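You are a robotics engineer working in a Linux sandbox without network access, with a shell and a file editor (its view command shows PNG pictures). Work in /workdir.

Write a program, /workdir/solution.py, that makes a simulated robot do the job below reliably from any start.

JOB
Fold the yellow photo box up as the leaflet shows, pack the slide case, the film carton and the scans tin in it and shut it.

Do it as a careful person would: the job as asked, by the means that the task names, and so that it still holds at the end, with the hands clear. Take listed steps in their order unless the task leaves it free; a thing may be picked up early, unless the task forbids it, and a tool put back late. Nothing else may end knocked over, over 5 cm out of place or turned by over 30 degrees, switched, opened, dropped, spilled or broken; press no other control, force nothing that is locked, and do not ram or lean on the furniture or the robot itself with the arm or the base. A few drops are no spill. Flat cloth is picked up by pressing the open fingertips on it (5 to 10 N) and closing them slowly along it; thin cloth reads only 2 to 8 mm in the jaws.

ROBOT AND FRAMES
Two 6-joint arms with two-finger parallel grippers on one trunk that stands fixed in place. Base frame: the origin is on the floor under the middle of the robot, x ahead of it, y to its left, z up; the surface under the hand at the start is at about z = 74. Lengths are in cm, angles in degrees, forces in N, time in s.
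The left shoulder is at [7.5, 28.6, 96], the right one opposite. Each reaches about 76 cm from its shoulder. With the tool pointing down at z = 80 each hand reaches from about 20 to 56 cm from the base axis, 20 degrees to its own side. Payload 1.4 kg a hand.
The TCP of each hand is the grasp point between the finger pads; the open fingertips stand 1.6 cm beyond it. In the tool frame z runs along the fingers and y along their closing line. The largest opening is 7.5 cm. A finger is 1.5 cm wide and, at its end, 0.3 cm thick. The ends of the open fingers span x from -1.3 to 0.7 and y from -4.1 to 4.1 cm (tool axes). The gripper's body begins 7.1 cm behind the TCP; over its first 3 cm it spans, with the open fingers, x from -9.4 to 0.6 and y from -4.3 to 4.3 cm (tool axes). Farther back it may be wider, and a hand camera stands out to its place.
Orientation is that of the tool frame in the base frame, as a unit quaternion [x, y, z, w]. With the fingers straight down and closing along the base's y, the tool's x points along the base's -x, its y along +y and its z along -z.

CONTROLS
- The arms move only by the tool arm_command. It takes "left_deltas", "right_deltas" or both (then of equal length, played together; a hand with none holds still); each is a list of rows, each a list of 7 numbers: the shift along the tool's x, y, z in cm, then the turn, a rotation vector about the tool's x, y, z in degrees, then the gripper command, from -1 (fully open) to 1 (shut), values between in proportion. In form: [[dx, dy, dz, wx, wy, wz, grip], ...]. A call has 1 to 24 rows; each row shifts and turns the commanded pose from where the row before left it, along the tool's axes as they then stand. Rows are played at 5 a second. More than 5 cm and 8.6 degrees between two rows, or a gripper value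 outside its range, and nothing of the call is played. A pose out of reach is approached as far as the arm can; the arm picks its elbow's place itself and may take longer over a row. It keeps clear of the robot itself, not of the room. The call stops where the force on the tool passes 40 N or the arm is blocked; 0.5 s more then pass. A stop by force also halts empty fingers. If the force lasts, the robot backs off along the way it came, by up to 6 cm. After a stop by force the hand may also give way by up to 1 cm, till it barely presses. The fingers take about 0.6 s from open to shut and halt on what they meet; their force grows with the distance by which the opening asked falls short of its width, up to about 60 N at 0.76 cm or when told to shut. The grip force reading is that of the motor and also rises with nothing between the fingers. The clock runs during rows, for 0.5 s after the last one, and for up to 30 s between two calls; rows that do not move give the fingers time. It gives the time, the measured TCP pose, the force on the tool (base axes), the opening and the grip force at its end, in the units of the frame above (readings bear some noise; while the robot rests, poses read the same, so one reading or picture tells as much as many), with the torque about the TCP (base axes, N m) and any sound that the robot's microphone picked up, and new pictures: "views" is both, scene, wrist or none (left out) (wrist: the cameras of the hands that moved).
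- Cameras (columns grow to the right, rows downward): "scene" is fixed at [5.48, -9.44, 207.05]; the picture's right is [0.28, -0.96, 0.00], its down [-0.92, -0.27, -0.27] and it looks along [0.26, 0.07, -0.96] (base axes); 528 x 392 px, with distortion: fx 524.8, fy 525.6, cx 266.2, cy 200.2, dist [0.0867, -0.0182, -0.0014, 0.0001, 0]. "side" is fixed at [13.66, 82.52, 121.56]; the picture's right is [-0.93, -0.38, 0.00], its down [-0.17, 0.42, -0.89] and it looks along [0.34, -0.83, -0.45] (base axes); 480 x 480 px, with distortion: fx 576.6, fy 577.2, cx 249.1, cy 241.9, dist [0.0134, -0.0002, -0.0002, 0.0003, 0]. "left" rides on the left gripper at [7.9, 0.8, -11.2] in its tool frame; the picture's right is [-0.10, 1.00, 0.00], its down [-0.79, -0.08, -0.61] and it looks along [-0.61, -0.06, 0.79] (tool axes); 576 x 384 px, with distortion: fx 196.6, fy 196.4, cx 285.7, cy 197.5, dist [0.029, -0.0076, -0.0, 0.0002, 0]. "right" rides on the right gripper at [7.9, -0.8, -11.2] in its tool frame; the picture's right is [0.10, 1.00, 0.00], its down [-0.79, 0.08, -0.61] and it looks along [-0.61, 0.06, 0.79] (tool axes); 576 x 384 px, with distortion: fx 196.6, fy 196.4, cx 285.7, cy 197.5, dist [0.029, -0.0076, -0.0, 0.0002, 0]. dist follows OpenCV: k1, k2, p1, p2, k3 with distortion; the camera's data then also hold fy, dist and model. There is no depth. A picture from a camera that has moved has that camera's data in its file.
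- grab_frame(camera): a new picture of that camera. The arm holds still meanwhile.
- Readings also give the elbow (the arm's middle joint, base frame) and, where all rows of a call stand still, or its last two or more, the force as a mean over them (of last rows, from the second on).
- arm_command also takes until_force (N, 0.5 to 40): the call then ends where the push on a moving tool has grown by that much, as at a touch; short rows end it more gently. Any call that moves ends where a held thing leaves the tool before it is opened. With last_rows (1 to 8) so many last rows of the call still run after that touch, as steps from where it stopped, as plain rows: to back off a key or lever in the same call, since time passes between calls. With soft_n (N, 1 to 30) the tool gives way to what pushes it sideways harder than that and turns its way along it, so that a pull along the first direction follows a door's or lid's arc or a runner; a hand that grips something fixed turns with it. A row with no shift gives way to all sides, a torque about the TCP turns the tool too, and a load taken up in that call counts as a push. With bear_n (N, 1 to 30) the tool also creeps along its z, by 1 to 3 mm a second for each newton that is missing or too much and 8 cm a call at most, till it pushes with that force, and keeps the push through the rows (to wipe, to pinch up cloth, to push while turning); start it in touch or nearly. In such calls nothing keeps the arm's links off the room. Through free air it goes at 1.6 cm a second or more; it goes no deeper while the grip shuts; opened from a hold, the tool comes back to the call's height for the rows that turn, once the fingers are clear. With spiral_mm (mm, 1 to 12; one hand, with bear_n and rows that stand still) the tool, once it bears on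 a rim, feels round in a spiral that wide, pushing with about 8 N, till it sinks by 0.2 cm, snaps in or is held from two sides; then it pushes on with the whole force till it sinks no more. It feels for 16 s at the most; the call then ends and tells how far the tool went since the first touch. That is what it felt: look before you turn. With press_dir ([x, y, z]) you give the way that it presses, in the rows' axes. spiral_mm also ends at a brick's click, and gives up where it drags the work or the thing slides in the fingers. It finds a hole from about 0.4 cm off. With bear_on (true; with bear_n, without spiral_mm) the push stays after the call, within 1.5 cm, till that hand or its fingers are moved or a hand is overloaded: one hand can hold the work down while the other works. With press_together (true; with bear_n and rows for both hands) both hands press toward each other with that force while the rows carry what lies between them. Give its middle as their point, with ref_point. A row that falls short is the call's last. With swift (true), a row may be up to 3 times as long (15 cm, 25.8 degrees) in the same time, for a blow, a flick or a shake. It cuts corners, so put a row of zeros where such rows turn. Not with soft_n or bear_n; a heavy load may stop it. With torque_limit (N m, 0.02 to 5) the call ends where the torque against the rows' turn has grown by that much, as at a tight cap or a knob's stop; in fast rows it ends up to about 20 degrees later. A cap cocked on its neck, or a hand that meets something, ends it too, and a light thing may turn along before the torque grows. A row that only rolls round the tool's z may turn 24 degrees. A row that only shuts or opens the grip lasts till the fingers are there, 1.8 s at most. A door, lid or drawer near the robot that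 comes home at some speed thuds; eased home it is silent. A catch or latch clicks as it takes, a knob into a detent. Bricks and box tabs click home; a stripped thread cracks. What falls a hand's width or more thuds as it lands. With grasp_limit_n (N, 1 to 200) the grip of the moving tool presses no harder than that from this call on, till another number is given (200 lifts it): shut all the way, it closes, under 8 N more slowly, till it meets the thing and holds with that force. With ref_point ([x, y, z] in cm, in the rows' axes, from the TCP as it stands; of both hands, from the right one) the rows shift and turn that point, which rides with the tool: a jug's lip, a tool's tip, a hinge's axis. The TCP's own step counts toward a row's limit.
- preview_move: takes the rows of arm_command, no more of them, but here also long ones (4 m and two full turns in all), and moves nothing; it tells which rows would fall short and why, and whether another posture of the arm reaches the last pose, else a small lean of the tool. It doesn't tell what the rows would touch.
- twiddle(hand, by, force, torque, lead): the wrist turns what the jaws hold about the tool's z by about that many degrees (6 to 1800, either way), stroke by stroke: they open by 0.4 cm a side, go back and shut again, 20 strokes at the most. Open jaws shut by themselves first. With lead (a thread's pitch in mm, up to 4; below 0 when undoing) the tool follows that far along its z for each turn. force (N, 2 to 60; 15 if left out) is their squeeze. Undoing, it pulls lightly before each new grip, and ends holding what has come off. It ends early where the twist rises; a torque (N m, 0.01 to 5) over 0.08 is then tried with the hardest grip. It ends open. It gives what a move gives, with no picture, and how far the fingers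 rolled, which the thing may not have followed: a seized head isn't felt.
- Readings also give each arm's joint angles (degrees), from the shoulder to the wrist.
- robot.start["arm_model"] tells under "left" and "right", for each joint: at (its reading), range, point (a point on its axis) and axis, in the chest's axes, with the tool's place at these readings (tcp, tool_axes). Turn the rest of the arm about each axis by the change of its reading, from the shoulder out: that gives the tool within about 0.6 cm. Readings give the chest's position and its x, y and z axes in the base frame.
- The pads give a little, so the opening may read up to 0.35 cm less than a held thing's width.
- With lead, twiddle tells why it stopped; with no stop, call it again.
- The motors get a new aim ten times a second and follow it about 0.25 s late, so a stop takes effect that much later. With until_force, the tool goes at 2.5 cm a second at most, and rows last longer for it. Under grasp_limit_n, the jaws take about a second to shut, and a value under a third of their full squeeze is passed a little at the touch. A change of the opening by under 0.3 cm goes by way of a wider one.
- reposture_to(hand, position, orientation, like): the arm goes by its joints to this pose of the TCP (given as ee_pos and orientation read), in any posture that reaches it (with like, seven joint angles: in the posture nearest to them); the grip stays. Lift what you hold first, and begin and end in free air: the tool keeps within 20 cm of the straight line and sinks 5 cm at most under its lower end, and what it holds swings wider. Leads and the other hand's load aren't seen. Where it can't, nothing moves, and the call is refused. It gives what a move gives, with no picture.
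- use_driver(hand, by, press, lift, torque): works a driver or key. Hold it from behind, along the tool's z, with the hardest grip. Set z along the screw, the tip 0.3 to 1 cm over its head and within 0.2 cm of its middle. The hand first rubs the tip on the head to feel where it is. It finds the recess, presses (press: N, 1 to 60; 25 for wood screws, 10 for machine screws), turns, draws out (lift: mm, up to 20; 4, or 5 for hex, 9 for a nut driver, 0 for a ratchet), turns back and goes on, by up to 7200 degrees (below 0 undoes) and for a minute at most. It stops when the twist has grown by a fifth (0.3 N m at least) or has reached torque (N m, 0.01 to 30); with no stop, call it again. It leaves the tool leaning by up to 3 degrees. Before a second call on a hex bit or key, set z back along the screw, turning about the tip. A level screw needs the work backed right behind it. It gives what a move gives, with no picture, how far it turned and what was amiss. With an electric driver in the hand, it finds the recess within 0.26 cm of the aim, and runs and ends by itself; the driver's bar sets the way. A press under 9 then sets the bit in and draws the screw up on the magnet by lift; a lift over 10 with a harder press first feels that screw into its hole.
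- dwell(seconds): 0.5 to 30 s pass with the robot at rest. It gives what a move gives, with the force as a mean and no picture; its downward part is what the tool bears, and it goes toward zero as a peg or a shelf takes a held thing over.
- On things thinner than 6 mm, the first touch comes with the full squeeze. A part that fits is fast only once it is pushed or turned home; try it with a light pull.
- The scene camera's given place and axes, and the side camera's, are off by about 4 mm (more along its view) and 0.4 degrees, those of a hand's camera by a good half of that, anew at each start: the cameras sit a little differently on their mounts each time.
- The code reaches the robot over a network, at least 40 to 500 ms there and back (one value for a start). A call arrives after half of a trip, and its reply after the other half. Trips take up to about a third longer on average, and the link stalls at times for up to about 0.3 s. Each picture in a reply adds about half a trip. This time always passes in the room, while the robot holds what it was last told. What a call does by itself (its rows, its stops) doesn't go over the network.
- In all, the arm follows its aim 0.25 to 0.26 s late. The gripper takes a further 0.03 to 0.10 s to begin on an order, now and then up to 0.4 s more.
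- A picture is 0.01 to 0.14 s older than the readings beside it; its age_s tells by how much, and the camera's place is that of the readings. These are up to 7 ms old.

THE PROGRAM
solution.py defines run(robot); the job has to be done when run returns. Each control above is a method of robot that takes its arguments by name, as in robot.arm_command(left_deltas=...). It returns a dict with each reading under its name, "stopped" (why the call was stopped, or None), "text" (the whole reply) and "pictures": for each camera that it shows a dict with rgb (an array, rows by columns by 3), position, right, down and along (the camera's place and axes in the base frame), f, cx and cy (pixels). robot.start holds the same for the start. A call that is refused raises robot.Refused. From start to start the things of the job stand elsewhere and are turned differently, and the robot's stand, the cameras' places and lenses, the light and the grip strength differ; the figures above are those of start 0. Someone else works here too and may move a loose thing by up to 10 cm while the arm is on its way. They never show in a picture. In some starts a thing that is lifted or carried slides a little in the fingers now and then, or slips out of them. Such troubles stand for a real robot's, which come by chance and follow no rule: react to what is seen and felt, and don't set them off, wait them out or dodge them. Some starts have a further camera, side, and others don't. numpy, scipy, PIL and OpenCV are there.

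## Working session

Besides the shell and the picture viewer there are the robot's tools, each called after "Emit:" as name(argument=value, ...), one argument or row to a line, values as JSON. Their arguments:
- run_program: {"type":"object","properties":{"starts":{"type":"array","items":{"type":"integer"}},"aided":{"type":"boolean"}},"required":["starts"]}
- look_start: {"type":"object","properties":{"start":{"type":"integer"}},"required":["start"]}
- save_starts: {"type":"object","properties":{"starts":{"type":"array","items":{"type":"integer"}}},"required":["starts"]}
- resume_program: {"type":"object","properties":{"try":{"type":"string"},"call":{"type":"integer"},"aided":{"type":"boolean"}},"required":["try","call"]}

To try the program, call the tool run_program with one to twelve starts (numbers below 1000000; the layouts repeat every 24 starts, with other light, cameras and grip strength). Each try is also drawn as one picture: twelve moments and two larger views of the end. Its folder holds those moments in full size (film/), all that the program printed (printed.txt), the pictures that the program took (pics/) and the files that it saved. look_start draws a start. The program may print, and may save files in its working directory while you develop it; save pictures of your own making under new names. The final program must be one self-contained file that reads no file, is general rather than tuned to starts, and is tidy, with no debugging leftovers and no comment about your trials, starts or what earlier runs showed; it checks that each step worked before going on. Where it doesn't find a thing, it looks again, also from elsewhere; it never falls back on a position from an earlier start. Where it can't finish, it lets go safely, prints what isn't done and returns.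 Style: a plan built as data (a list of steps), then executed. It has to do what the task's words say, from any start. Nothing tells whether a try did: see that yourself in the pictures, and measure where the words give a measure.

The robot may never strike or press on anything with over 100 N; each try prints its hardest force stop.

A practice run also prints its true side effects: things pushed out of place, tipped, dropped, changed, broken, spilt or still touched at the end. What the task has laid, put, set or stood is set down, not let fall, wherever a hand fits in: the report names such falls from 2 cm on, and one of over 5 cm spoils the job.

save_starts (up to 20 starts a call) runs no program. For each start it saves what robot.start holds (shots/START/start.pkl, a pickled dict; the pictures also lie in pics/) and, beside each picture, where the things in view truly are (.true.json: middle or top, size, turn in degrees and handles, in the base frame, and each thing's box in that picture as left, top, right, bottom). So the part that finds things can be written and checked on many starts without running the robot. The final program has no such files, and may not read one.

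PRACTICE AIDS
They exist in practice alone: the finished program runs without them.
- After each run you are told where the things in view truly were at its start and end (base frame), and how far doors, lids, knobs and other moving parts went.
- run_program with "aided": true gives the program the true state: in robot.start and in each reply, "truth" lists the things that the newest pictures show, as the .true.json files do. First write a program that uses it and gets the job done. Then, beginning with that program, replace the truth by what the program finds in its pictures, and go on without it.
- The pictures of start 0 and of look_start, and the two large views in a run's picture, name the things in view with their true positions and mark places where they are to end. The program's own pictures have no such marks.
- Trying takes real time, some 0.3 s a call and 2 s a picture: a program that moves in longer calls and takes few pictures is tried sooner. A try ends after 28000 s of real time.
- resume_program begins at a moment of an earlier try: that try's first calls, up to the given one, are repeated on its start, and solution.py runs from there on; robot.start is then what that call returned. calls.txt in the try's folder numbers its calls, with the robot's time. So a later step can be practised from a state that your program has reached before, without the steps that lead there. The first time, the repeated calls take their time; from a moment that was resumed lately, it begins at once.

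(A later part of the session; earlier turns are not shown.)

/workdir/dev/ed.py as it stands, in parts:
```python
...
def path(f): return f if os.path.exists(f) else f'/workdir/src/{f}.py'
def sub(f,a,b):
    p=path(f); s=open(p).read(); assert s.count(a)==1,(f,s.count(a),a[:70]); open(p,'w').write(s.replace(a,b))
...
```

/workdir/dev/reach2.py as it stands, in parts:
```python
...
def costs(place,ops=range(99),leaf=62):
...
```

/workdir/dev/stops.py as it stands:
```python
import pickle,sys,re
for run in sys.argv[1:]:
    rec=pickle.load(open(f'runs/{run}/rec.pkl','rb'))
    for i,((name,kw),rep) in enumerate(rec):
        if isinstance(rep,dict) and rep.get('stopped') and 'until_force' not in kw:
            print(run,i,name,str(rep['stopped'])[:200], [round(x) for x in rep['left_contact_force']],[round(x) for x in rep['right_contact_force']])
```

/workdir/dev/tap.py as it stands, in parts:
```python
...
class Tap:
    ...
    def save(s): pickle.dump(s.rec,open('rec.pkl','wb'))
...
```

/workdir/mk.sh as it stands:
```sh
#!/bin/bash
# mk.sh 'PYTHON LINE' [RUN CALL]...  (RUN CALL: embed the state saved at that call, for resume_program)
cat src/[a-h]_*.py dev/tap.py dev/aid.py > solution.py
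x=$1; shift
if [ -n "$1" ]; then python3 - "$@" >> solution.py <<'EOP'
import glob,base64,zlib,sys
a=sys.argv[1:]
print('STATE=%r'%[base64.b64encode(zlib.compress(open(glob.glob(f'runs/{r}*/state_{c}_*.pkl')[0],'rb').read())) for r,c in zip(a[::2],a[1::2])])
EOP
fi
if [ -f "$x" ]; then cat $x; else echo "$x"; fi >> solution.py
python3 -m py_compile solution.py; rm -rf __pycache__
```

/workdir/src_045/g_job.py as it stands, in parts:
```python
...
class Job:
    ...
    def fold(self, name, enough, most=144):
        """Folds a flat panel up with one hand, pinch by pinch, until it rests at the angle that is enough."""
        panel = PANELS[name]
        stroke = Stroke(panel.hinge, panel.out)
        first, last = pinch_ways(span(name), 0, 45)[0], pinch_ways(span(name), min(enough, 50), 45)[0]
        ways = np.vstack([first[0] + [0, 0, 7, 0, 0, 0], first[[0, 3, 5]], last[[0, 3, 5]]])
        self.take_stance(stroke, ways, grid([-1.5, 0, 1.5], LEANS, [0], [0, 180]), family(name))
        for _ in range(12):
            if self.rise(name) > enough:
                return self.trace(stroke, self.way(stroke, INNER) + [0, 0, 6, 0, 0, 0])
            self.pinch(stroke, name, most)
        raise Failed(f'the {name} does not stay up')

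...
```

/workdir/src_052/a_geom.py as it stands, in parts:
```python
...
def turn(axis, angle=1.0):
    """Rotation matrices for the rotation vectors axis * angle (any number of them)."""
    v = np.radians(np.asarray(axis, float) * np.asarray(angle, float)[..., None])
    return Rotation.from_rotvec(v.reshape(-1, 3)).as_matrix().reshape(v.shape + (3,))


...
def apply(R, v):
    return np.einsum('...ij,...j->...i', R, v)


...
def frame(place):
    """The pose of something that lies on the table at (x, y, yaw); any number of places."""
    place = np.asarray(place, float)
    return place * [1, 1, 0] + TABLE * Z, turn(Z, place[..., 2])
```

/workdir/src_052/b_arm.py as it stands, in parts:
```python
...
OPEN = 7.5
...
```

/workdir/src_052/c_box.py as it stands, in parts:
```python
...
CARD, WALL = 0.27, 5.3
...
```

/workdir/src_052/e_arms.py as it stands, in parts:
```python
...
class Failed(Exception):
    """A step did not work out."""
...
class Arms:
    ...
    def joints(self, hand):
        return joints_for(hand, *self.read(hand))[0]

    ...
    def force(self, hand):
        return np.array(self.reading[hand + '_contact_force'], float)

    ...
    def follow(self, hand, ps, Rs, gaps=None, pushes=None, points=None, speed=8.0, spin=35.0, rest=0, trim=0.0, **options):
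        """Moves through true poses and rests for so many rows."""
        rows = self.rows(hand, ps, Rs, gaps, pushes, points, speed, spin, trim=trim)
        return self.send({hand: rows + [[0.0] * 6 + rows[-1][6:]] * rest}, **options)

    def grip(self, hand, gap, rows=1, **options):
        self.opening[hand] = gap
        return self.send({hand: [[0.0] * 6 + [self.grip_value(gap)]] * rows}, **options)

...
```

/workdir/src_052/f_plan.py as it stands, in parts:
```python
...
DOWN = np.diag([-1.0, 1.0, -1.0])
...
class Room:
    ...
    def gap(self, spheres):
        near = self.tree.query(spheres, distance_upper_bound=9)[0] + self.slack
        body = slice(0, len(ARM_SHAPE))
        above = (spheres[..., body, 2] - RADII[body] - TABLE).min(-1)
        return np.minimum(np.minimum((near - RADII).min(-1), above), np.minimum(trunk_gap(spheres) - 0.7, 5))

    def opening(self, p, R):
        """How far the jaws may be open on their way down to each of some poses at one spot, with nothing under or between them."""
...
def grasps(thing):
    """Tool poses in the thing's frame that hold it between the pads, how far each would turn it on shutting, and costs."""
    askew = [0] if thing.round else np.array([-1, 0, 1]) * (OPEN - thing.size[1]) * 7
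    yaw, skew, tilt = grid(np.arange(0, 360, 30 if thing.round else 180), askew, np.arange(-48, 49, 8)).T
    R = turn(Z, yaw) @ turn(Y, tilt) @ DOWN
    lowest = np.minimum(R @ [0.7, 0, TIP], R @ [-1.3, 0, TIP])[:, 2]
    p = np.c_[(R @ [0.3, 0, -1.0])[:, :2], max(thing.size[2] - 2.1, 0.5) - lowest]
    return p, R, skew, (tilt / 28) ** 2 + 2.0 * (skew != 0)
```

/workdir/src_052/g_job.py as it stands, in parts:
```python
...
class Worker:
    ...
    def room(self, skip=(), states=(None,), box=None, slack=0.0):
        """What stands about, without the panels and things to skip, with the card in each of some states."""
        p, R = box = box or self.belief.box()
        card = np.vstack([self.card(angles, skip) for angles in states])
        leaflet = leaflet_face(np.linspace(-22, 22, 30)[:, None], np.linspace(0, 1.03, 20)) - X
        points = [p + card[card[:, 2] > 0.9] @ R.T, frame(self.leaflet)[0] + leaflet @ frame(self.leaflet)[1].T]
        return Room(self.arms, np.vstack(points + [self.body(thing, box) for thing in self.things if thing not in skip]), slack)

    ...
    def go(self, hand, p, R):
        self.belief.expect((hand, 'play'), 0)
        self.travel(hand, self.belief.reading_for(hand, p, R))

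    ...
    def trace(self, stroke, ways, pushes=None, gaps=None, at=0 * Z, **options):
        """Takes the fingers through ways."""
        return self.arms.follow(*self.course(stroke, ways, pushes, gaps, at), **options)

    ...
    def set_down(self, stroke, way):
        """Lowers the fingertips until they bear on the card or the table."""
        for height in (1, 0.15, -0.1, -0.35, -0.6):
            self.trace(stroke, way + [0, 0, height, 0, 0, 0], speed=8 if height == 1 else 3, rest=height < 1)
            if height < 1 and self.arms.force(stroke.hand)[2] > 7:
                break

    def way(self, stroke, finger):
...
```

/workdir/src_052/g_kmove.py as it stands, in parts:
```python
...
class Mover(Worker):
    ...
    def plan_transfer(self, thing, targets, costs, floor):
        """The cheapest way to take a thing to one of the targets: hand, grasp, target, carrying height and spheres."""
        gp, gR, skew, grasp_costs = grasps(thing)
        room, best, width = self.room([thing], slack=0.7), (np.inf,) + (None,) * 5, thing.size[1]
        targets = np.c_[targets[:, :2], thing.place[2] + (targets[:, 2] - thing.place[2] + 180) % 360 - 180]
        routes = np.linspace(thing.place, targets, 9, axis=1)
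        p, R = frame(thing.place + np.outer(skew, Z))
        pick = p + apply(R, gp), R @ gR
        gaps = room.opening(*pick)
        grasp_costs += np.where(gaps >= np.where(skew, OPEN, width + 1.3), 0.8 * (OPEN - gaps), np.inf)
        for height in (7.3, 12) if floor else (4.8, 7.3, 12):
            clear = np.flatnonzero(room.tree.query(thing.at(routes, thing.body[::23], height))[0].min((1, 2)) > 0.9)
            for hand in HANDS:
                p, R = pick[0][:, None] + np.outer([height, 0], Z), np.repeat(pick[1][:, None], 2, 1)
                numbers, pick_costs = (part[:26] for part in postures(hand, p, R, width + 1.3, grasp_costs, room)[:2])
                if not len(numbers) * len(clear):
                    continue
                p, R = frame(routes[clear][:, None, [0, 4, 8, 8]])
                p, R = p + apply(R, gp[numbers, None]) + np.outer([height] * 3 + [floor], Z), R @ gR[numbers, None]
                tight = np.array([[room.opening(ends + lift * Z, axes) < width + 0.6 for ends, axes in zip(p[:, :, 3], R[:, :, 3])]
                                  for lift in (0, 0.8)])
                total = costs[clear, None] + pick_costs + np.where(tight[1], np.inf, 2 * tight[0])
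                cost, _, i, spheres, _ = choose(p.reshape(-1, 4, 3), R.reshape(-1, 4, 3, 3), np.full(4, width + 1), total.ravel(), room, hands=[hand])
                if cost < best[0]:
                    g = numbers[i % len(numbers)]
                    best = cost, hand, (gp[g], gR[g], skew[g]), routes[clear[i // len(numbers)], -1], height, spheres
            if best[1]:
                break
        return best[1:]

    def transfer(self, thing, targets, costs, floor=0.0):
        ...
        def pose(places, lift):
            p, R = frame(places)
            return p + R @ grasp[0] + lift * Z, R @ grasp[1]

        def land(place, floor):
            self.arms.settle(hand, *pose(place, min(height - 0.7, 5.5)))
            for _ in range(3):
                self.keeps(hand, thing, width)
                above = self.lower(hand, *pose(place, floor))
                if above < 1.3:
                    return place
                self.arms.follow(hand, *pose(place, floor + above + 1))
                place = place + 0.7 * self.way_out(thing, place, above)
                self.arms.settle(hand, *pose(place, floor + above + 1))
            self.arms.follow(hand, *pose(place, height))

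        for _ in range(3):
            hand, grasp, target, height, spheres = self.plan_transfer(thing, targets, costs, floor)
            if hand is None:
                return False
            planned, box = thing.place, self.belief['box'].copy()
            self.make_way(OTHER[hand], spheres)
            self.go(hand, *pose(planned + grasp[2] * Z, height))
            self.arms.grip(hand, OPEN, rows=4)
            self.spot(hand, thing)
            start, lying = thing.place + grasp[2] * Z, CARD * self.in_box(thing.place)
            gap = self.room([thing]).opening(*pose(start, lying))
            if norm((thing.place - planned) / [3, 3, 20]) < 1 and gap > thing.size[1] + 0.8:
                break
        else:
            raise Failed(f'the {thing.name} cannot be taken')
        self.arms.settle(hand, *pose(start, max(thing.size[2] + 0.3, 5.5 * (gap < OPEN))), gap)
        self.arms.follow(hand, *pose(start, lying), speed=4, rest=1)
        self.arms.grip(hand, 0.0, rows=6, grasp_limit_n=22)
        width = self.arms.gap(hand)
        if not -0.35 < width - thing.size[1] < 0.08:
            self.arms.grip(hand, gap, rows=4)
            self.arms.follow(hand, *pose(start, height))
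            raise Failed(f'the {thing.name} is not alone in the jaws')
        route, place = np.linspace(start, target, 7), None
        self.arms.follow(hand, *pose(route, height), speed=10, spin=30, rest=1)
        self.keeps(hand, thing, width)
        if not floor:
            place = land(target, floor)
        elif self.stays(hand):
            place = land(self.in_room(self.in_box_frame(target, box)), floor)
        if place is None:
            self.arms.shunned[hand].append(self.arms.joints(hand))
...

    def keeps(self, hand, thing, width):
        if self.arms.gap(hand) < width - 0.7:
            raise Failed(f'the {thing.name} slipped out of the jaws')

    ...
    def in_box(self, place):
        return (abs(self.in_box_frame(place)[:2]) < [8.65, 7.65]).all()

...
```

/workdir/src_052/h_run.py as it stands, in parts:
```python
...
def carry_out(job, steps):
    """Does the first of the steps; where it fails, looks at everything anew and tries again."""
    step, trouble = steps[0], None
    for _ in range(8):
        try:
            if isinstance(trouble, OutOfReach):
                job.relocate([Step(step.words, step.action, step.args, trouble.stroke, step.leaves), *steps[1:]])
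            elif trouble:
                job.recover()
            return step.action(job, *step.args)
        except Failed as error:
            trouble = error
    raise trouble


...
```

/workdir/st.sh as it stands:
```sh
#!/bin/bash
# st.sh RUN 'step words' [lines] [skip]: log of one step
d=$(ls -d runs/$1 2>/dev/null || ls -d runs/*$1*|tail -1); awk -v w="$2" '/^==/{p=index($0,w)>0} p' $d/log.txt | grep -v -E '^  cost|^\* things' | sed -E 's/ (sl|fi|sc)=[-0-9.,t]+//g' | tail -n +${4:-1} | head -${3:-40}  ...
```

```bash
cd /workdir && python3 dev/stops.py 052_start48 052_start49 052_start50 052_start51 052_start52 052_start53 052_start56 052_start60 052_start61 052_start63 052_start69 | cut -c1-190 | head -70
```

```text
052_start48 260 arm_command stopped in row 3 (left hand): the force on the tool passed its limit at 46 N (the readings are from after the stop); the commanded pose is now the measured one [1
052_start48 261 arm_command stopped in row 3 (left hand): the force on the tool passed its limit at 42 N (the readings are from after the stop); the commanded pose is now the measured one [0
052_start48 262 arm_command stopped in row 3 (left hand): the force on the tool passed its limit at 47 N (the readings are from after the stop); the commanded pose is now the measured one [-
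052_start48 263 arm_command stopped in row 4 (left hand): the force on the tool passed its limit at 65 N (the readings are from after the stop); the commanded pose is now the measured one [-
052_start48 269 arm_command stopped in row 3 (left hand): the force on the tool passed its limit at 43 N (the readings are from after the stop); the commanded pose is now the measured one [-
052_start48 271 arm_command stopped in row 2 (left hand): the force on the tool passed its limit at 40 N (the readings are from after the stop); the commanded pose is now the measured one [-
052_start48 276 arm_command stopped in row 3 (left hand): the force on the tool passed its limit at 43 N (the readings are from after the stop); the commanded pose is now the measured one [-
052_start49 56 arm_command stopped in row 7 (right hand): the force on the tool passed its limit at 40 N (the readings are from after the stop); the commanded pose is now the measured one [0
052_start49 317 arm_command stopped in row 14 (left hand): the arm was blocked; the commanded pose is now the measured one [-2, 0, 8] [0, -1, 0]
052_start50 25 arm_command stopped in row 8 (left hand): the force on the tool passed its limit at 40 N (the readings are from after the stop); the commanded pose is now the measured one [-1
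052_start50 35 arm_command stopped in row 6 (left hand): the force on the tool passed its limit at 40 N (the readings are from after the stop); the commanded pose is now the measured one [-2
052_start50 44 arm_command stopped in row 7 (left hand): the force on the tool passed its limit at 40 N (the readings are from after the stop); the commanded pose is now the measured one [0,
052_start50 248 arm_command stopped in row 17 (right hand): the held thing left the tool; the commanded pose is now the measured one [0, 1, 0] [-1, 1, 0]
052_start50 332 arm_command stopped in row 1 (right hand): the held thing left the tool; the commanded pose is now the measured one [0, 0, 0] [-2, 0, 6]
052_start50 392 arm_command stopped in row 12 (left hand): the force on the tool passed its limit at 44 N (the readings are from after the stop); the commanded pose is now the measured one [
052_start50 401 arm_command stopped in row 10 (left hand): the force on the tool passed its limit at 41 N (the readings are from after the stop); the commanded pose is now the measured one [
052_start51 272 arm_command stopped in row 3 (left hand): the force on the tool passed its limit at 40 N (the readings are from after the stop); the commanded pose is now the measured one [-
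052_start51 278 arm_command stopped in row 2 (left hand): the force on the tool passed its limit at 40 N (the readings are from after the stop); the commanded pose is now the measured one [-
052_start52 53 arm_command stopped in row 13 (right hand): the arm was blocked; the commanded pose is now the measured one [0, -1, 0] [1, -2, 6]
052_start53 296 arm_command stopped in row 15 (left hand): the arm was blocked; the commanded pose is now the measured one [-1, 0, 8] [0, 0, 1]
052_start56 45 arm_command stopped in row 7 (left hand): the force on the tool passed its limit at 40 N (the readings are from after the stop); the commanded pose is now the measured one [-2
052_start56 293 arm_command stopped in row 1 (right hand): the held thing left the tool; the commanded pose is now the measured one [0, 0, 0] [0, 0, 2]
052_start60 322 arm_command stopped in row 11 (left hand): the force on the tool passed its limit at 50 N (the readings are from after the stop); the commanded pose is now the measured one [
052_start61 320 arm_command stopped in row 10 (left hand): the force on the tool passed its limit at 46 N (the readings are from after the stop); the commanded pose is now the measured one [
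052_start63 106 arm_command stopped in row 15 (left hand): the arm was blocked (hand on something outside); the commanded pose is now the measured one [1, 1, 6] [0, 0, 0]
052_start63 282 arm_command stopped in row 4 (right hand): the held thing left the tool; the commanded pose is now the measured one [0, 0, 0] [3, 2, 4]
052_start69 357 arm_command stopped in row 15 (left hand): the arm was blocked; the commanded pose is now the measured one [1, 0, 6] [0, 0, 0]
```

```bash
cd /workdir && awk '$1>=246 && $1<=284 || /^==/ && $0 ~ /wing|flap/ || /stance/ && 0' runs/052_start48/log.txt | sed -E 's/ (sl|fi|sc)=[-0-9.,t]+//g' | cut -c1-150 | head -60
```

```text
== fold the left wing up call 244 t=437 LS=89 RS=89 LFE=90 RFE=90 LBE=94 RBE=88 FW=90 WT=90 IW=89
249 l a0.0 I[-2.1 7.6] O[2.4 7.5] r-1 F[2 2 2] g4.5 
250 look left moved [0.1 -0.0 0.0] err [0.0 -0.4 -0.4] 171 WT:79>80(90) IW:100>101(89) 
251 l a0.0 I[-2.1 3.2] O[2.4 3.1] r-1 F[-1 1 2] g4.5 
252 l a-0.1 I[-0.1 3.1] r-2 F[-1 -0 2] g0.2 
253 l a-4.6 I[-6.3 3.2] r-1 F[3 4 1] g0.2 BW=-1 B=45.5,2.3,15
254 l a-0.1 I[-2.0 7.6] O[2.4 7.5] r-1 F[1 1 -1] g4.5 BW=0
255 look left moved [-0.3 0.1 0.4] err [0.2 -0.2 0.4] 188 WT:80>80(90) IW:101>101(89) 
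257 l a0.1 I[-0.7 7.1] O[5.7 6.7] r-4 F[0 -0 -0] g6.5 
258 look left moved [0.1 -0.1 -0.2] err [0.2 -0.3 0.2] 159 WT:80>80(90) IW:101>101(89) 
259 l a0.3 I[-0.5 1.0] O[6.0 0.7] r-3 F[1 -0 1] g6.5 
260 l a0.1 I[-0.7 0.9] O[5.7 0.5] r-4 F[4 -2 3] g6.5 !stopped in row 3 (left hand): the force on the tool passed its limit at 46 N (the readings are f
261 l a0.2 I[-0.6 0.8] O[5.9 0.5] r-3 F[0 -0 3] g6.5 !stopped in row 3 (left hand): the force on the tool passed its limit at 42 N (the readings are f
262 l a0.3 I[-0.3 0.7] O[6.1 0.4] r-2 F[3 1 5] g6.5 !stopped in row 3 (left hand): the force on the tool passed its limit at 47 N (the readings are fr
263 l a0.2 I[-0.3 0.7] O[6.1 0.5] r-2 F[1 1 3] g6.5 !stopped in row 4 (left hand): the force on the tool passed its limit at 65 N (the readings are fr
264 l a0.4 I[0.5 0.2] O[5.2 0.1] r-2 F[5 4 29] g4.7 B=45.4,2.2,16
265 l a0.5 I[0.5 0.6] O[4.2 2.5] r26 F[-2 1 16] g4.2 LW=29
266 l a0.2 I[0.6 2.4] O[8.1 2.4] r0 F[1 -2 -1] g7.5 LW=7
267 look left moved [-0.1 -0.2 0.7] err [0.2 -0.4 -0.1] 98 WT:80>80(90) IW:101>101(89) LW:15>9(7) 
268 l a-0.0 I[-1.8 1.2] O[5.4 0.9] r-3 F[-0 1 1] g7.2 
269 l a-0.0 I[-1.5 0.8] O[5.7 0.5] r-2 F[2 2 6] g7.2 !stopped in row 3 (left hand): the force on the tool passed its limit at 43 N (the readings are f
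270 l a0.0 I[-1.2 0.6] O[6.0 0.4] r-2 F[14 2 27] g7.2 
271 l a-0.1 I[-1.0 0.8] O[5.9 0.5] r-2 F[3 1 6] g6.9 !stopped in row 2 (left hand): the force on the tool passed its limit at 40 N (the readings are f
272 l a0.3 I[-1.2 2.4] O[6.3 2.4] r0 F[0 0 -1] g7.5 B=45.4,1.9,16
274 look left moved [0.0 -0.3 0.2] err [0.2 -0.4 0.1] 114 WT:80>80(90) IW:101>101(89) LW:34>6(7) 
275 l a0.1 I[-1.4 1.2] O[5.5 0.8] r-3 F[1 1 2] g6.9 
276 l a0.1 I[-1.2 0.7] O[5.7 0.5] r-2 F[3 0 4] g6.9 !stopped in row 3 (left hand): the force on the tool passed its limit at 43 N (the readings are fr
277 l a0.2 I[-1.0 0.6] O[5.9 0.3] r-2 F[14 1 28] g6.9 
278 l a0.3 I[0.0 0.7] O[4.7 0.5] r-2 F[-0 0 8] g4.7 LW=9 B=45.3,1.7,17
279 l a0.5 I[0.1 0.7] O[3.1 3.6] r44 F[-0 -1 17] g4.1 LW=54 B=45.3,1.8,17
280 l a0.3 I[0.1 2.6] O[7.6 2.7] r0 F[1 -1 -2] g7.5 LW=24 B=45.2,1.9,17
281 look left moved [-0.1 -0.0 0.5] err [0.3 -0.4 -0.4] 99 WT:80>80(90) IW:101>101(89) LW:31>26(24) 
282 l a0.2 I[-2.6 1.4] O[4.9 1.4] r-0 F[-1 0 1] g7.5 
283 l a0.1 I[-2.5 0.7] O[5.0 0.8] r0 F[3 3 9] g7.5 B=45.3,1.8,17
284 l a0.6 I[-1.1 0.7] O[3.9 0.8] r1 F[4 2 17] g5.0 LW=28 B=45.2,1.9,16
== fold the right wing up call 301 t=551 LS=89 RS=89 LFE=90 RFE=90 LBE=94 RBE=88 FW=90 WT=90 IW=90 LW=94
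== fold the flap up call 334 t=616 LS=89 RS=89 LFE=90 RFE=90 LBE=94 RBE=88 FW=90 WT=90 IW=90 LW=94 RW=97
```

```bash
cd /workdir && grep -H '^\* drag' runs/0*_start*/log.txt | cut -c1-100 | head; W=160 ./st.sh 052_start52 'shut the lid' 70 24; cat src/d_vision.py | sed -n '95,329p'
```

```text
runs/046_start4/log.txt:* drag [-3.4 -2.8 0.0]
runs/046_start4/log.txt:* drag [-9.0 -0.8 0.0]
runs/048_start32/log.txt:* drag [-8.9 -1.1 -0.0]
runs/048_start46/log.txt:* drag [-9.0 0.1 0.0]
runs/048_start46/log.txt:* drag [-8.9 1.1 0.0]
runs/049_start31/log.txt:* drag [-2.7 -0.8 -0.0]
runs/049_start35/log.txt:* drag [-3.2 -0.4 0.0]
runs/049_start35/log.txt:* drag [-8.5 -3.1 0.0]
runs/049_start35/log.txt:* drag [-4.5 7.8 0.0]
runs/052_start52/log.txt:* drag [-3.6 -3.1 0.0]
521 l a-0.2 I[-4.9 7.4] r-39 F[-1 2 7] g0.0 / [-0.1 -5.8 7.1][-0 -3 1] BW=90 LID=68 FLAP=127
522 l a-0.2 I[-5.0 6.7] r-39 F[-4 2 7] g0.0 / [-0.1 -6.8 6.7][-0 -3 1] LID=77 FLAP=118
523 l a-0.1 I[-4.8 5.8] r-39 F[-1 0 5] g0.0 / [-0.3 -9.8 6.4][1 2 -2] LID=90 FLAP=91
524 r [-0.1 -12.5 11.7] F[0 -0 -2] g0.0 / [-0.1 2.9 5.7][-2 -1 5] LID=91 FLAP=90
* decide 0 BW=88 LID=92 FLAP=88 
526 l a-0.1 I[-5.1 5.5] r-39 F[-3 3 11] g0.0 / [-0.1 -12.6 12.0][1 1 -2] LS=90 RS=90 LBE=93 LID=92 FLAP=88
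527 l a-0.0 I[-5.0 5.4] r-39 F[-2 1 12] g0.0 / [-0.0 -12.6 12.0][-1 -1 -0] 
528 l a-0.0 I[-5.0 5.4] r-39 F[-2 2 13] g0.0 / [-0.0 -12.6 12.0][0 -0 -2] 
529 l a-0.0 I[-5.0 5.4] r-39 F[-1 1 11] g0.0 / [0.0 -12.5 12.1][-0 -0 -1]
530 l a-0.2 I[-4.9 6.4] r-37 F[2 0 -2] g0.0 / [0.0 -12.5 12.1][0 0 -1] LBE=91 BW=89 LID=93 FLAP=87
531 l a0.0 I[-2.1 12.0] r-38 F[1 0 -1] g0.0 / [0.0 -12.5 12.1][1 -1 1] 
534 l a-22.7 I[28.9 21.1] r9 F[0 0 0] g0.0 
* decide 2 BW=91 LID=69 FLAP=73 
* RECOVER ['the lid does not stay shut']
537 look scene moved [0.2 0.4 0.0] err [0.0 0.6 0.2] 490 FW:89>84(90) WT:76>76(81) BW:91>98(89) LID:69>81(93) FLAP:73>77(87) LS:89>94(90) 
  stance left [  0.   0.   5. 270.] 
540 l a-0.1 I[-5.0 11.2] r-37 F[-4 0 1] g0.0 
541 look left moved [-0.0 0.1 0.1] err [-0.0 0.7 0.3] 211 FW:84>84(90) WT:76>76(81) BW:98>99(89) LID:81>81(93) FLAP:77>76(87) LS:94>95(90) 
542 l a-0.3 I[-5.0 5.5] r-39 F[-2 6 14] g0.0 LBE=93 RBE=91 BW=91 LID=92 FLAP=88 B=42.9,3.1,-9
543 l a-0.3 I[-5.0 5.5] r-39 F[-2 4 14] g0.0
544 l a-0.3 I[-5.0 5.5] r-39 F[-1 5 16] g0.0
545 l a-0.0 I[-5.1 5.5] r-39 F[-2 2 13] g0.0 BW=90 B=43.0,2.9,-9
546 l a-0.1 I[-4.9 6.4] r-37 F[4 1 -1] g0.0 LBE=90 RBE=90 BW=88 LID=94 FLAP=86
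547 l a0.0 I[-1.9 11.8] r-37 F[1 1 -1] g0.0 
550 l a-23.3 I[28.6 21.2] r4 F[1 -0 0] g0.0 
* decide 0 BW=89 LID=95 FLAP=88 

    def loosen(self, key, spread):
        i = self.slots[key]
        self.cov[i, i] += np.square(spread)

    def angles(self):
        return {name: float(self[name][0]) for name in HINGES}

    def box(self):
        return frame(self['box'])

    def true_pose(self, hand, q):
        """Where the tool truly is when its joints read q."""
        p, R = tool_pose(hand, q + self[hand, 'joints'])
        stand, play = self[hand, 'stand'], self[hand, 'play']
        lean = turn(stand[3:])
        return (p - TABLE * Z) @ lean.T + TABLE * Z + stand[:3] + play[:3], turn(play[3:]) @ lean @ R

    def reading_for(self, hand, p, R):
        """What the joints read when the tool truly is at this pose."""
        stand, play = self[hand, 'stand'], self[hand, 'play']
        lean = turn(stand[3:])
        q, _ = joints_for(hand, (p - TABLE * Z - stand[:3] - play[:3]) @ lean + TABLE * Z, lean.T @ turn(-play[3:]) @ R)
        return q - self[hand, 'joints']

    def camera(self, view):
        mount = self[view.name, 'mount']
        if view.name == 'scene':
            mount = mount + self['scene', 'play']
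            return view.pose[0] + mount[:3], turn(mount[3:]) @ view.pose[1]
        p, R = self.true_pose(view.name, view.joints)
        offset, axes = self.mounts[view.name]
        return p + R @ (offset + mount[:3]), R @ turn(mount[3:]) @ axes

    def camera_in_box(self, view):
        (eye, axes), (p, R) = self.camera(view), self.box()
        return (eye - p) @ R, R.T @ axes

    def camera_rates(self, view):
        """How the camera shifts and turns in the box frame as each part of the estimate grows."""
        eye, axes = self.camera_in_box(view)
        shifts, spins = np.zeros((2, len(self.x), 3))
        for key, slot in self.slots.items():
            for i in slot if key == 'box' or key[0] == view.name else ():
                self.x[i] += 0.01
                moved = self.camera_in_box(view)
                self.x[i] -= 0.01
                shifts[i], spins[i] = (moved[0] - eye) / 0.01, np.radians(rotvec(moved[1] @ axes.T)) / 0.01
        return shifts, spins

    def outline(self, view, names, rated=True):
        """The edges of the named panels as the view should show them.

        Gives their points, the outward direction across each (one pixel long), the direction along it where
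        its ribbed cut shows, whether card lies behind a plain one, and how many pixels each moves outward as
        each part of the estimate grows.
        """
        poses = panel_poses(self.angles())
        eye, axes = self.camera_in_box(view)
        points = card_points(poses, 'rim', names)
        owner = np.concatenate([[name] * len(PANELS[name].rim) for name in names])
        outward = np.vstack([PANELS[name].rim_normals @ poses[name][1].T for name in names])
        upward = np.array([poses[name][1][:, 2] for name in owner])
        across = unit(np.cross(np.cross(upward, outward), points - eye))
        across *= np.sign((across * outward).sum(1))[:, None]
        pixel = np.maximum(norm(points - eye)[:, None] / view.picture['f'], 0.06)
        along, thickness = np.cross(upward, outward), CARD * (across * upward).sum(1)
        cut = np.concatenate([RIBBED[name] for name in names]) & ((outward * (eye - points)).sum(1) > 0)
        cut &= np.minimum(abs(thickness) / 1.7, norm(np.cross(along, unit(points - eye))) / 8.5) > pixel[:, 0]
        points = points + upward * (np.sign(thickness) * ~cut)[:, None] * CARD / 2
        distance = norm(points - eye)
        behind = card_depth(poses, eye, unit(points + across * 0.06 - eye))
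        free = (behind > distance + 0.7) & (card_depth(poses, eye, unit(points - eye)) > distance - 0.7)
        backed = np.isfinite(card_depth(poses, eye, unit(points + across * pixel * 3 - eye)))
        free &= cut | (backed == np.isfinite(behind))
        local = (points - eye) @ axes
        free &= view.sample(view.clear, local) > 0.9
        shifts, spins = self.camera_rates(view) if rated else np.zeros((2, len(self.x), 3))
        rates = -across @ shifts.T - np.cross(points - eye, across) @ spins.T
        for name in names:
            mine, hinge = owner == name, name
            while hinge != 'base':
                p, R = poses[hinge]
                arm = points[mine] - p - R @ PANELS[hinge].hinge
                rates[mine, self.slots[hinge][0]] = np.radians(np.cross(arm, across[mine]) @ R @ PANELS[hinge].axis)
                hinge = PANELS[hinge].parent
        return [part[free] for part in (local, across * pixel @ axes, along @ axes * cut[:, None], backed & ~cut, rates / pixel, owner)]

    def fit(self, view, hinges=()):
        """Updates the estimate from the card's edges; gives the share of them that was found."""
        self.expect((view.name, 'play'), 0, [0.15] * 3 + [0.1 if view.name == 'scene' else 0.35] * 3)
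        if not hinges:
            return self.match(view, list(PANELS))
        prior, cov = self.x.copy(), self.cov.copy()
        self.match(view, [name for name in PANELS if not any(name in family(hinge) for hinge in hinges)])
        for _ in range(2):
            angles = [self.search(view, hinge) for hinge in hinges]
            self.x, self.cov = prior.copy(), cov.copy()
            for hinge, angle in zip(hinges, angles):
                self.expect(hinge, angle, 3)
            share = self.match(view, list(PANELS))
            if share and all(2 * self.seen[hinge][0] >= self.seen[hinge][1] for hinge in hinges):
                break
        return share

    def decide(self, view, guesses):
        """Fits the view with each of several sets of hinge angles, keeps the best fit and gives its number."""
        prior, results = (self.x, self.cov), []
        for (number, angles), anew in product(enumerate(guesses), (False, True)):
            self.x, self.cov = prior[0].copy(), prior[1].copy()
            for name, angle in angles.items():
                self.expect(name, angle, 4)
            if anew:
                self.expect('box', find_box(view, self.angles(), self['box'], (5, 5, 8)), [1, 1, 3])
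            if self.fit(view):
                results.append((sum(1.5 * good - 0.5 * total for good, total in self.seen.values()) - 12 * anew, number, self.x, self.cov))
        _, best, self.x, self.cov = max(results, key=lambda result: result[0], default=(0, None, *prior))
        return best

    def search(self, view, hinge):
        """Sets a hinge to the angle that explains the view best, nearness to the expected one counting a little."""
        expected, scores = self[hinge][0], {}
        for angle in np.arange(0, 91 if 'side' in hinge else 103, 3.0):
            self.expect(hinge, angle)
            local, across, along, backed = self.outline(view, family(hinge), False)[:4]
            offset, found = find_edges(view, local, across, along, backed, np.full(len(local), 5), 5)
            support = np.where(found, 1 - abs(offset) / 8, -0.5) * np.where(backed, 0.5, 1)
            scores[angle] = support.sum() - abs(angle - expected) / 8
        self.expect(hinge, max(scores, key=scores.get))
        return self[hinge][0]

    def match(self, view, names):
        prior, stiffness, cov = self.x.copy(), np.linalg.inv(self.cov), self.cov
        for widest in (30, 22, 14, 9, 6, 4, 3):
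            local, across, along, backed, rates, owner = self.outline(view, names)
            if len(local) < 30:
                break
            reach = np.clip(3 * np.sqrt(((rates @ self.cov) * rates).sum(1)), 3, widest)
            offset, found = find_edges(view, local, across, along, backed, reach, widest)
            step = np.zeros(len(prior))
            for scale in (2, 1, 0.5, 0.5):
                miss = offset - rates @ step
                weight = found / (1 + (miss / (scale * reach)) ** 2) ** 2 / (0.8 * reach) ** 2
                information = stiffness + rates.T @ (rates * weight[:, None])
                step = np.linalg.solve(information, rates.T @ (weight * offset) + stiffness @ (prior - self.x))
            self.x += step
            cov = np.linalg.inv(information)
        else:
            good = found & (abs(miss) < 2)
            share = good[~backed].sum() / max((~backed).sum(), 40)
            self.seen = {name: (int(good[owner == name].sum()), int((owner == name).sum())) for name in PANELS}
            if share > 0.5:
                self.cov = cov
                return share
        self.x = prior
        return 0.0


def find_edges(view, local, across, along, backed, reach, widest):
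    """For each expected edge point: how many pixels outward it truly lies, and whether it was found."""
    steps = np.arange(-widest - 3, widest + 3.1, 0.5)
    line = local[:, None] + across[:, None] * steps[:, None]
    yellow, tint, light = (view.sample(image, line) for image in (view.yellow, view.tint, view.light))
    windows = np.lib.stride_tricks.sliding_window_view(np.stack([yellow, tint, light]), 13, axis=-1)
    inner, outer = windows[..., :6].mean(-1), windows[..., 7:].mean(-1)
    shade = np.minimum(abs(inner[2] - outer[2]) / (inner[2] + outer[2] + 10) * 12, 1.2) * np.minimum(inner[0], outer[0])
    score = np.nan_to_num(np.where(backed[:, None], shade, inner[0] - outer[0]))
    cut, away = along.any(1), abs(steps[6:-6]) / reach[:, None]
    score[cut] = ribs(view, line[cut], along[cut])[:, 6:-6]
    best = np.where(away > 1, -1, score - 0.2 * away).argmax(1)
    rows = np.arange(len(best))
    profile = np.nan_to_num(np.where(backed[:, None], windows[2][rows, best], windows[1][rows, best]))
    drop = profile[:, :1] - profile[:, -1:]
    inside = np.clip((profile - profile[:, -1:]) / np.where(abs(drop) < 1, 1, drop), 0, 1)
    return steps[best] + np.where(cut, 3, 0.5 * (inside.sum(1) - 0.5)), score[rows, best] > 0.45


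def ribs(view, lines, along):
    """For points on lines across some edges, how much light and dark take turns along the edge."""
    light = view.sample(view.light, lines[:, :, None] + along[:, None, None] * np.linspace(-0.5, 0.5, 9)[:, None])
    turns = (abs(np.diff(light)).sum(-1) - abs(light[..., -1] - light[..., 0])) / (light.mean(-1) + 25)
    return np.sqrt(gaussian_filter1d(abs(np.nan_to_num(turns)), 3.0, axis=1)) - 0.1


def best_place(score, middle, span, step):
    """The place (x, y, yaw) with the highest score, which is a function of many poses."""
    for _ in range(3):
        xs, ys, yaws = (m + np.arange(-s, s + 1e-6, d) for m, s, d in zip(middle, span, step))
        places = grid(yaws, xs, ys)[:, [1, 2, 0]]
        scores = np.concatenate([score(*frame(part)) for part in np.split(places, len(yaws))])
        middle, span, step = places[scores.argmax()], np.array(step), np.array(step) / 3
    return middle


def gathered(view, image, p, R, points):
    """The sum of an image over some points, for each of their poses."""
    return np.nan_to_num(view.sample(image, view.local(p[:, None] + points @ transposed(R)))).sum(1)


def find_box(view, angles, middle, span):
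    """Rough place of the box, folded to these angles."""
    card, around = card_points(panel_poses(angles), 'face'), grid(np.arange(-18, 19, 2.0), np.arange(-23, 36, 2.0), 0)
    apart = cKDTree(card[:, :2]).query(around[:, :2])[0]
    ring, image = around[(apart > 1.2) & (apart < 3.5)], (2 * view.yellow - 1) * view.clear
    return best_place(lambda p, R: gathered(view, image, p, R, card[::9]) - gathered(view, image, p, R, ring), middle, span, (2.5, 2.5, 8))


def leaflet_face(across, up):
    """Points on the leaflet's face, from the middle of its foot."""
    across, up = np.broadcast_arrays(across, up)
    return np.stack([14.4 * up, across, 26.5 * up], -1).reshape(-1, 3)


def find_leaflet(views, table, box):
    """The place of the bright leaflet on the table near the box, which has to be hidden in the views."""
    across, up = np.linspace(-20, 20, 15), np.linspace(0.03, 0.96, 10)
    face, foot = leaflet_face(across[:, None], up), leaflet_face(across, 0)
    ring = np.vstack([foot - 1.2 * X, foot - 2.5 * X, foot - 4 * X, leaflet_face(22.2, up), leaflet_face(-22.2, up)])
    images = {}
    for view in views:
        if (view.yellow > 0.9).sum() > 500:
            bright = cv2.morphologyEx(view.rgb[..., 1], cv2.MORPH_CLOSE, np.ones((7, 7)))
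            bright /= np.percentile(view.rgb[view.yellow > 0.9, 1], 60)
            images[view] = np.clip((bright - 0.85) / 0.15, -1, 1) * view.clear

    def score(p, R):
        total = -20 * (np.maximum(table.outside(p[:, None] + foot @ transposed(R)).max(1) - 8, 0) + np.maximum(norm(p - box) - 40, 0))
        for view, image in images.items():
            facing = np.maximum((unit(view.eye - p - R @ face.mean(0)) * (R @ [-0.88, 0, 0.48])).sum(1), 0.1)
            total += facing * gathered(view, image, p, R, face) - gathered(view, np.maximum(image, 0), p, R, ring)
        return total

    return best_place(score, (57, 18, 0), (30, 36, 56), (3, 3, 8))
```

```bash
cd /workdir && ls runs/052_start52/pics | tail -8; ls runs/052_start52 | grep -E 'view_5(3|5)'; ls dev; sed -n 1,60p src/d_vision.py
```

```text
591_scene.json
591_scene.png
594_left.json
594_left.png
604_right.json
604_right.png
607_scene.json
607_scene.png
view_535.pkl
view_537.pkl
view_538.pkl
view_551.pkl
aid.py
aimchk.py
ang.py
base0.py
base1.py
bot.py
cam.py
camerr.py
col.npy
costmap.py
crops.py
dbg.py
e1.py
e2.py
e3.py
e4.py
e5.py
e6.py
e7.py
ed.py
errfit.py
fitcol.py
fitk.py
fitk2.py
fitkin.py
idn.py
kin.py
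leaf.py
lookv.py
maps.py
maps2.py
mock.py
mock2.py
mockall.sh
mont.py
orth.py
orth2.py
outl.py
pin.py
prev.pkl
reach1.py
reach2.py
rec.py
rect.py
reg.py
regl.py
setd.py
spotreg.py
spotv.py
stops.py
tab1.py
tamps.py
tap.py
th1.py
top.py
v1.py
v2.py
v3.py
v4.py
v5.py
v6.py
v7.py
watchreg.py
why.py
x0.py
x1.py
x2.py
x3.py
x_elbow.py
# ---------------------------------------------------------------- seeing
HINGES = [name for name in PANELS if name != 'base']


def camera_axes(picture):
    return Rotation.from_matrix(np.array([picture['right'], picture['down'], picture['along']]).T).as_matrix()


class View:
    """A picture, with the joint angles of the arm that took it."""

    def __init__(self, name, picture, mount):
        self.name, self.picture = name, picture
        self.pose = np.array(picture['position'], float), camera_axes(picture)
        if mount:
            R = self.pose[1] @ mount[1].T
            self.joints = joints_for(name, self.pose[0] - R @ mount[0], R)[0]
        self.rgb = picture['rgb'].astype(np.float32)
        red, green, blue = np.moveaxis(self.rgb, -1, 0)
        self.light = (red + green + blue) / 3
        self.tint = green - blue
        self.yellow = np.clip((self.tint / (3 * self.light + 20) - 0.12) / 0.12, 0, 1) * (red > 0.9 * green)
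        self.clear = np.ones(self.light.shape, np.float32)
        self.eye, self.axes = self.pose

    def local(self, points):
        return (points - self.eye) @ self.axes

    def project(self, local):
        """Pixels of points given in the camera's axes; NaN where it cannot see them."""
        c = self.picture
        k1, k2, p1, p2, k3 = c['dist']
        depth = np.where(local[..., 2] > 0.4 * norm(local), local[..., 2], np.nan)
        x, y = local[..., 0] / depth, local[..., 1] / depth
        r = x * x + y * y
        s = 1 + r * (k1 + r * (k2 + r * k3))
        return np.stack([c['cx'] + c['f'] * (x * s + 2 * p1 * x * y + p2 * (r + 2 * x * x)),
                         c['cy'] + c['fy'] * (y * s + 2 * p2 * x * y + p1 * (r + 2 * y * y))], -1)

    def rays(self, pixels):
        c = self.picture
        K = np.array([[c['f'], 0, c['cx']], [0, c['fy'], c['cy']], [0, 0, 1]])
        flat = cv2.undistortPoints(np.asarray(pixels, float).reshape(-1, 1, 2), K, np.array(c['dist'], float))
        return unit(np.c_[flat[:, 0], np.ones(len(flat))])

    def sample(self, image, local):
        """The image's values at points given in the camera's axes; NaN outside it."""
        pixels = np.nan_to_num(self.project(local), nan=-9.0)
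        return map_coordinates(image, [pixels[..., 1], pixels[..., 0]], order=1, cval=np.nan, output=np.float32)

    def hide(self, centres, radii):
        """Marks what these spheres may cover as not clear."""
        local = self.local(centres)
        ahead = (norm(local) > radii + 3) & (local[:, 2] > 0)
        height, width = self.clear.shape
        rays = self.rays(np.stack(np.meshgrid(np.arange(2, width, 4), np.arange(2, height, 4)), -1))
        covered = (rays @ local[ahead].T > np.sqrt(norm(local[ahead]) ** 2 - radii[ahead] ** 2)).any(1)
        self.clear *= 1 - cv2.resize(covered.reshape(-1, len(range(2, width, 4))).astype(np.float32), (width, height))
```

```bash
cd /workdir && cat dev/lookv.py | head -50; cat dev/mont.py | head -20; cd runs/052_start52/pics; ls | tail -16 | grep png; python3 -c "
from PIL import Image
import glob
fs=sorted(glob.glob('*_right.png'))[-2:]
print(fs)
im=Image.new('RGB',(1152,384))
for i,f in enumerate(fs): im.paste(Image.open(f),(576*i,0))
im.save('/workdir/v/a.png')"
```

```text
# lookv.py RUN CALL... : re-does a look; overlays prior (blue), fit (red) and truth angles (cyan, at fitted place)
import sys; sys.path.insert(0,'dev')
from spotv import *
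def redo(run,call):
    job,name,T,pic=load(run,call); import os
    f=f'runs/{run}/prior_{call}.pkl'; hs=pickle.load(open(f,'rb'))[1] if os.path.exists(f) else ()
    return job,name,T,pic,hs
def tangles(T): return {n.replace('yellow photo box ','').replace('lid wing','wing').replace('lid flap','flap'):x['now'] for n,x in T.items() if 'now' in x}
def draw(job,v,im,col,s):
    B=job.belief; local=B.outline(v,list(PANELS),False)[0]
    for x,y in np.nan_to_num(v.project(local))*s+(s-1)/2: cv2.circle(im,(int(x),int(y)),1,col,-1)
if __name__=='__main__':
    ims=[]; s=1.4
    for call in sys.argv[2:]:
        job,name,T,pic,hs=redo(sys.argv[1],int(call)); B=job.belief; im=cv2.resize(pic['rgb'],None,fx=s,fy=s)
        v=job.view(name); draw(job,v,im,(0,0,255),s)
        try: job.look(name,*hs)
        except Failed as e: print(e)
        draw(job,v,im,(255,0,0),s); ta=tangles(T)
        print(call,hs,B['box']-tplace(T['yellow photo box']),{n:(round(a),round(ta[n])) for n,a in B.angles().items() if abs(a-ta.get(n,a))>4},B.seen)
        ims.append(cv2.resize(im,(int(576*s),int(384*s))))
    Image.fromarray(np.hstack(ims)).save('/tmp/m.png')
import sys,cv2,numpy as np
# mont.py out cols scale files...
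out,cols,sc=sys.argv[1],int(sys.argv[2]),float(sys.argv[3])
ims=[]
for f in sys.argv[4:]:
    crop=None
    if ':' in f: f,c=f.split(':'); crop=[int(x) for x in c.split(',')]
    m=cv2.imread(f)
    if crop: m=m[crop[1]:crop[3],crop[0]:crop[2]]
    m=cv2.resize(m,None,fx=sc,fy=sc,interpolation=cv2.INTER_CUBIC if sc>1 else cv2.INTER_AREA)
    cv2.putText(m,f.split('/')[-1][:-4],(3,12),0,.45,(255,255,255),1)
    ims.append(m)
H=max(m.shape[0] for m in ims);W=max(m.shape[1] for m in ims)
rows=(len(ims)+cols-1)//cols
M=np.zeros((rows*H,cols*W,3),np.uint8)
for i,m in enumerate(ims): M[i//cols*H:i//cols*H+m.shape[0],i%cols*W:i%cols*W+m.shape[1]]=m
cv2.imwrite(out,M)
570_right.png
577_right.png
588_right.png
590_scene.png
591_scene.png
594_left.png
604_right.png
607_scene.png
['588_right.png', '604_right.png']
```

View /workdir/v/a.png

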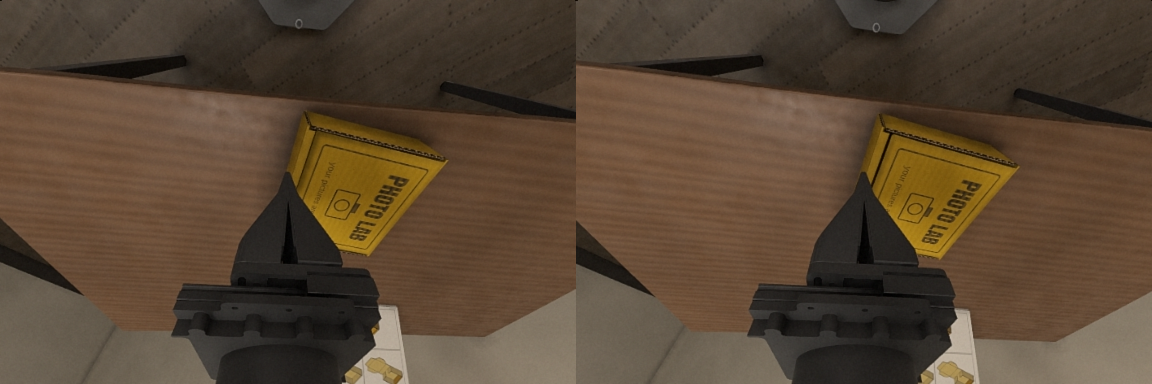

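```bash
cd /workdir && cat > /tmp/e.py <<'EOP'
import sys; sys.path.insert(0,'dev')
from ed import sub,cut
f='src/f_plan.py'
sub(f,'''"""Tool poses in the thing's frame that hold it between the pads, how far each would turn it on shutting, and costs."""''',
      '''"""Tool poses in the thing's frame that hold it between the pads, how far askew each is, and their costs."""''')
sub(f,"R = turn(Z, yaw) @ turn(Y, tilt) @ DOWN\n    lowest","R = turn(Z, yaw + skew) @ turn(Y, tilt) @ DOWN\n    lowest")
f='src/g_kmove.py'
sub(f,'''        p, R = frame(thing.place + np.outer(skew, Z))
        pick = p + apply(R, gp), R @ gR
        gaps = room.opening(*pick)
        grasp_costs += np.where(gaps >= np.where(skew, OPEN, width + 1.3), 0.8 * (OPEN - gaps), np.inf)
''','''        p, R = frame(thing.place)
        pick = p + apply(R, gp), R @ gR
        gaps, needed = room.opening(*pick), np.where(skew, np.inf if floor else OPEN, width + 1.3)
        grasp_costs += np.where(gaps >= needed, 0.8 * (OPEN - gaps), np.inf)
''')
sub(f,"self.go(hand, *pose(planned + grasp[2] * Z, height))","self.go(hand, *pose(planned, height))")
sub(f,"start, lying = thing.place + grasp[2] * Z, CARD * self.in_box(thing.place)","start, lying = thing.place, CARD * self.in_box(thing.place)")
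sub(f,'''        if not -0.35 < width - thing.size[1] < 0.08:
            self.arms.grip(hand, gap, rows=4)
            self.arms.follow(hand, *pose(start, height))
            raise Failed(f'the {thing.name} is not alone in the jaws')
''','''        if not -0.35 < width - thing.size[1] < 0.08 + 0.07 * abs(grasp[2]):
            self.arms.shunned[hand].append(self.arms.joints(hand))
            self.arms.grip(hand, gap, rows=4)
            self.arms.follow(hand, *pose(start, height))
            raise Failed(f'the jaws have not taken the {thing.name} well')
''')
sub(f,"self.keeps(hand, thing, width)\n                above","self.keeps(hand, thing)\n                above")
sub(f,"self.keeps(hand, thing, width)\n        if not floor","self.keeps(hand, thing)\n        if not floor")
sub(f,'''    def keeps(self, hand, thing, width):
        if self.arms.gap(hand) < width - 0.7:''','''    def keeps(self, hand, thing):
        if self.arms.gap(hand) < thing.size[1] - 0.85:''')
f='src/g_job.py'
sub(f,'''        for height in (1, 0.15, -0.1, -0.35, -0.6):
            self.trace(stroke, way + [0, 0, height, 0, 0, 0], speed=8 if height == 1 else 3, rest=height < 1)
            if height < 1 and self.arms.force(stroke.hand)[2] > 7:
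                break
''','''        self.trace(stroke, way + [0, 0, 1, 0, 0, 0])
        for height in (0.5, 0.15, -0.1, -0.35, -0.6):
            stopped = self.trace(stroke, way + [0, 0, height, 0, 0, 0], speed=3, rest=1)
            if stopped or self.arms.force(stroke.hand)[2] > 7:
                break
''')
sub('src/h_run.py',"for _ in range(8):","for _ in range(12):")
EOP
python3 /tmp/e.py && grep -n "def apply" -A4 src/a_geom.py && W=300 dev/mockall.sh 22 4 7 11 | cut -c1-400
```

```text
47:def apply(R, v):
48-    return np.einsum('...ij,...j->...i', R, v)
49-
50-
51-def transposed(R):
#22 [26 21 33] <left side up [40 -2 10] 6s Asll[56 10] Ascr[56 -16] c <roll the inner wall over the ears [34 0 -5] c Psll PfiN Afir[46 -20] Pfir Pscr <shut the lid [32 6 0] c OK calls 454 sim 902 cpu 20 

#4 [46 7 -10] <right side up [43 4 -10] Ascr[48 -36] DRAG box [-3 -3 0] c <left side up [50 8 25] c <right front ear in [44 -2 -15] Aslr[58 -42] c <left wing up [54 -6 15] c <back wall up [44 4 -10] c Pslr PfiN Afir[42 -26] Pfir Pscr OK calls 474 sim 955 cpu 19 

#7 [45 19 -4] <right side up [43 18 -5] Aslr[36 -26] Afil[40 -16] DRAG box [-2 -1 -0] c[43 18 -4] <left side up [38 4 0] 7s Afir[48 -28] Ascr[26 -30] c Pslr Pfir Pscr OK calls 444 sim 886 cpu 21 

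#11 [48 17 -1] <right side up [44 16 0] DRAG box [-3 -1 0] c[44 16 -1] <left side up [44 6 15] 6s c <right front ear in [37 6 -5] 6s c <left wing up [38 14 -20] c <back wall up [37 6 0] c PslN AslN DRAG slide [-8 -3 0] Aslr[40 -16] Pslr Pfir Pscr OK calls sim 917 cpu 28 
```

```bash
cd /workdir && ./mk.sh "VERB=True" && cp -r src src_053
```

```text
(no output)
```

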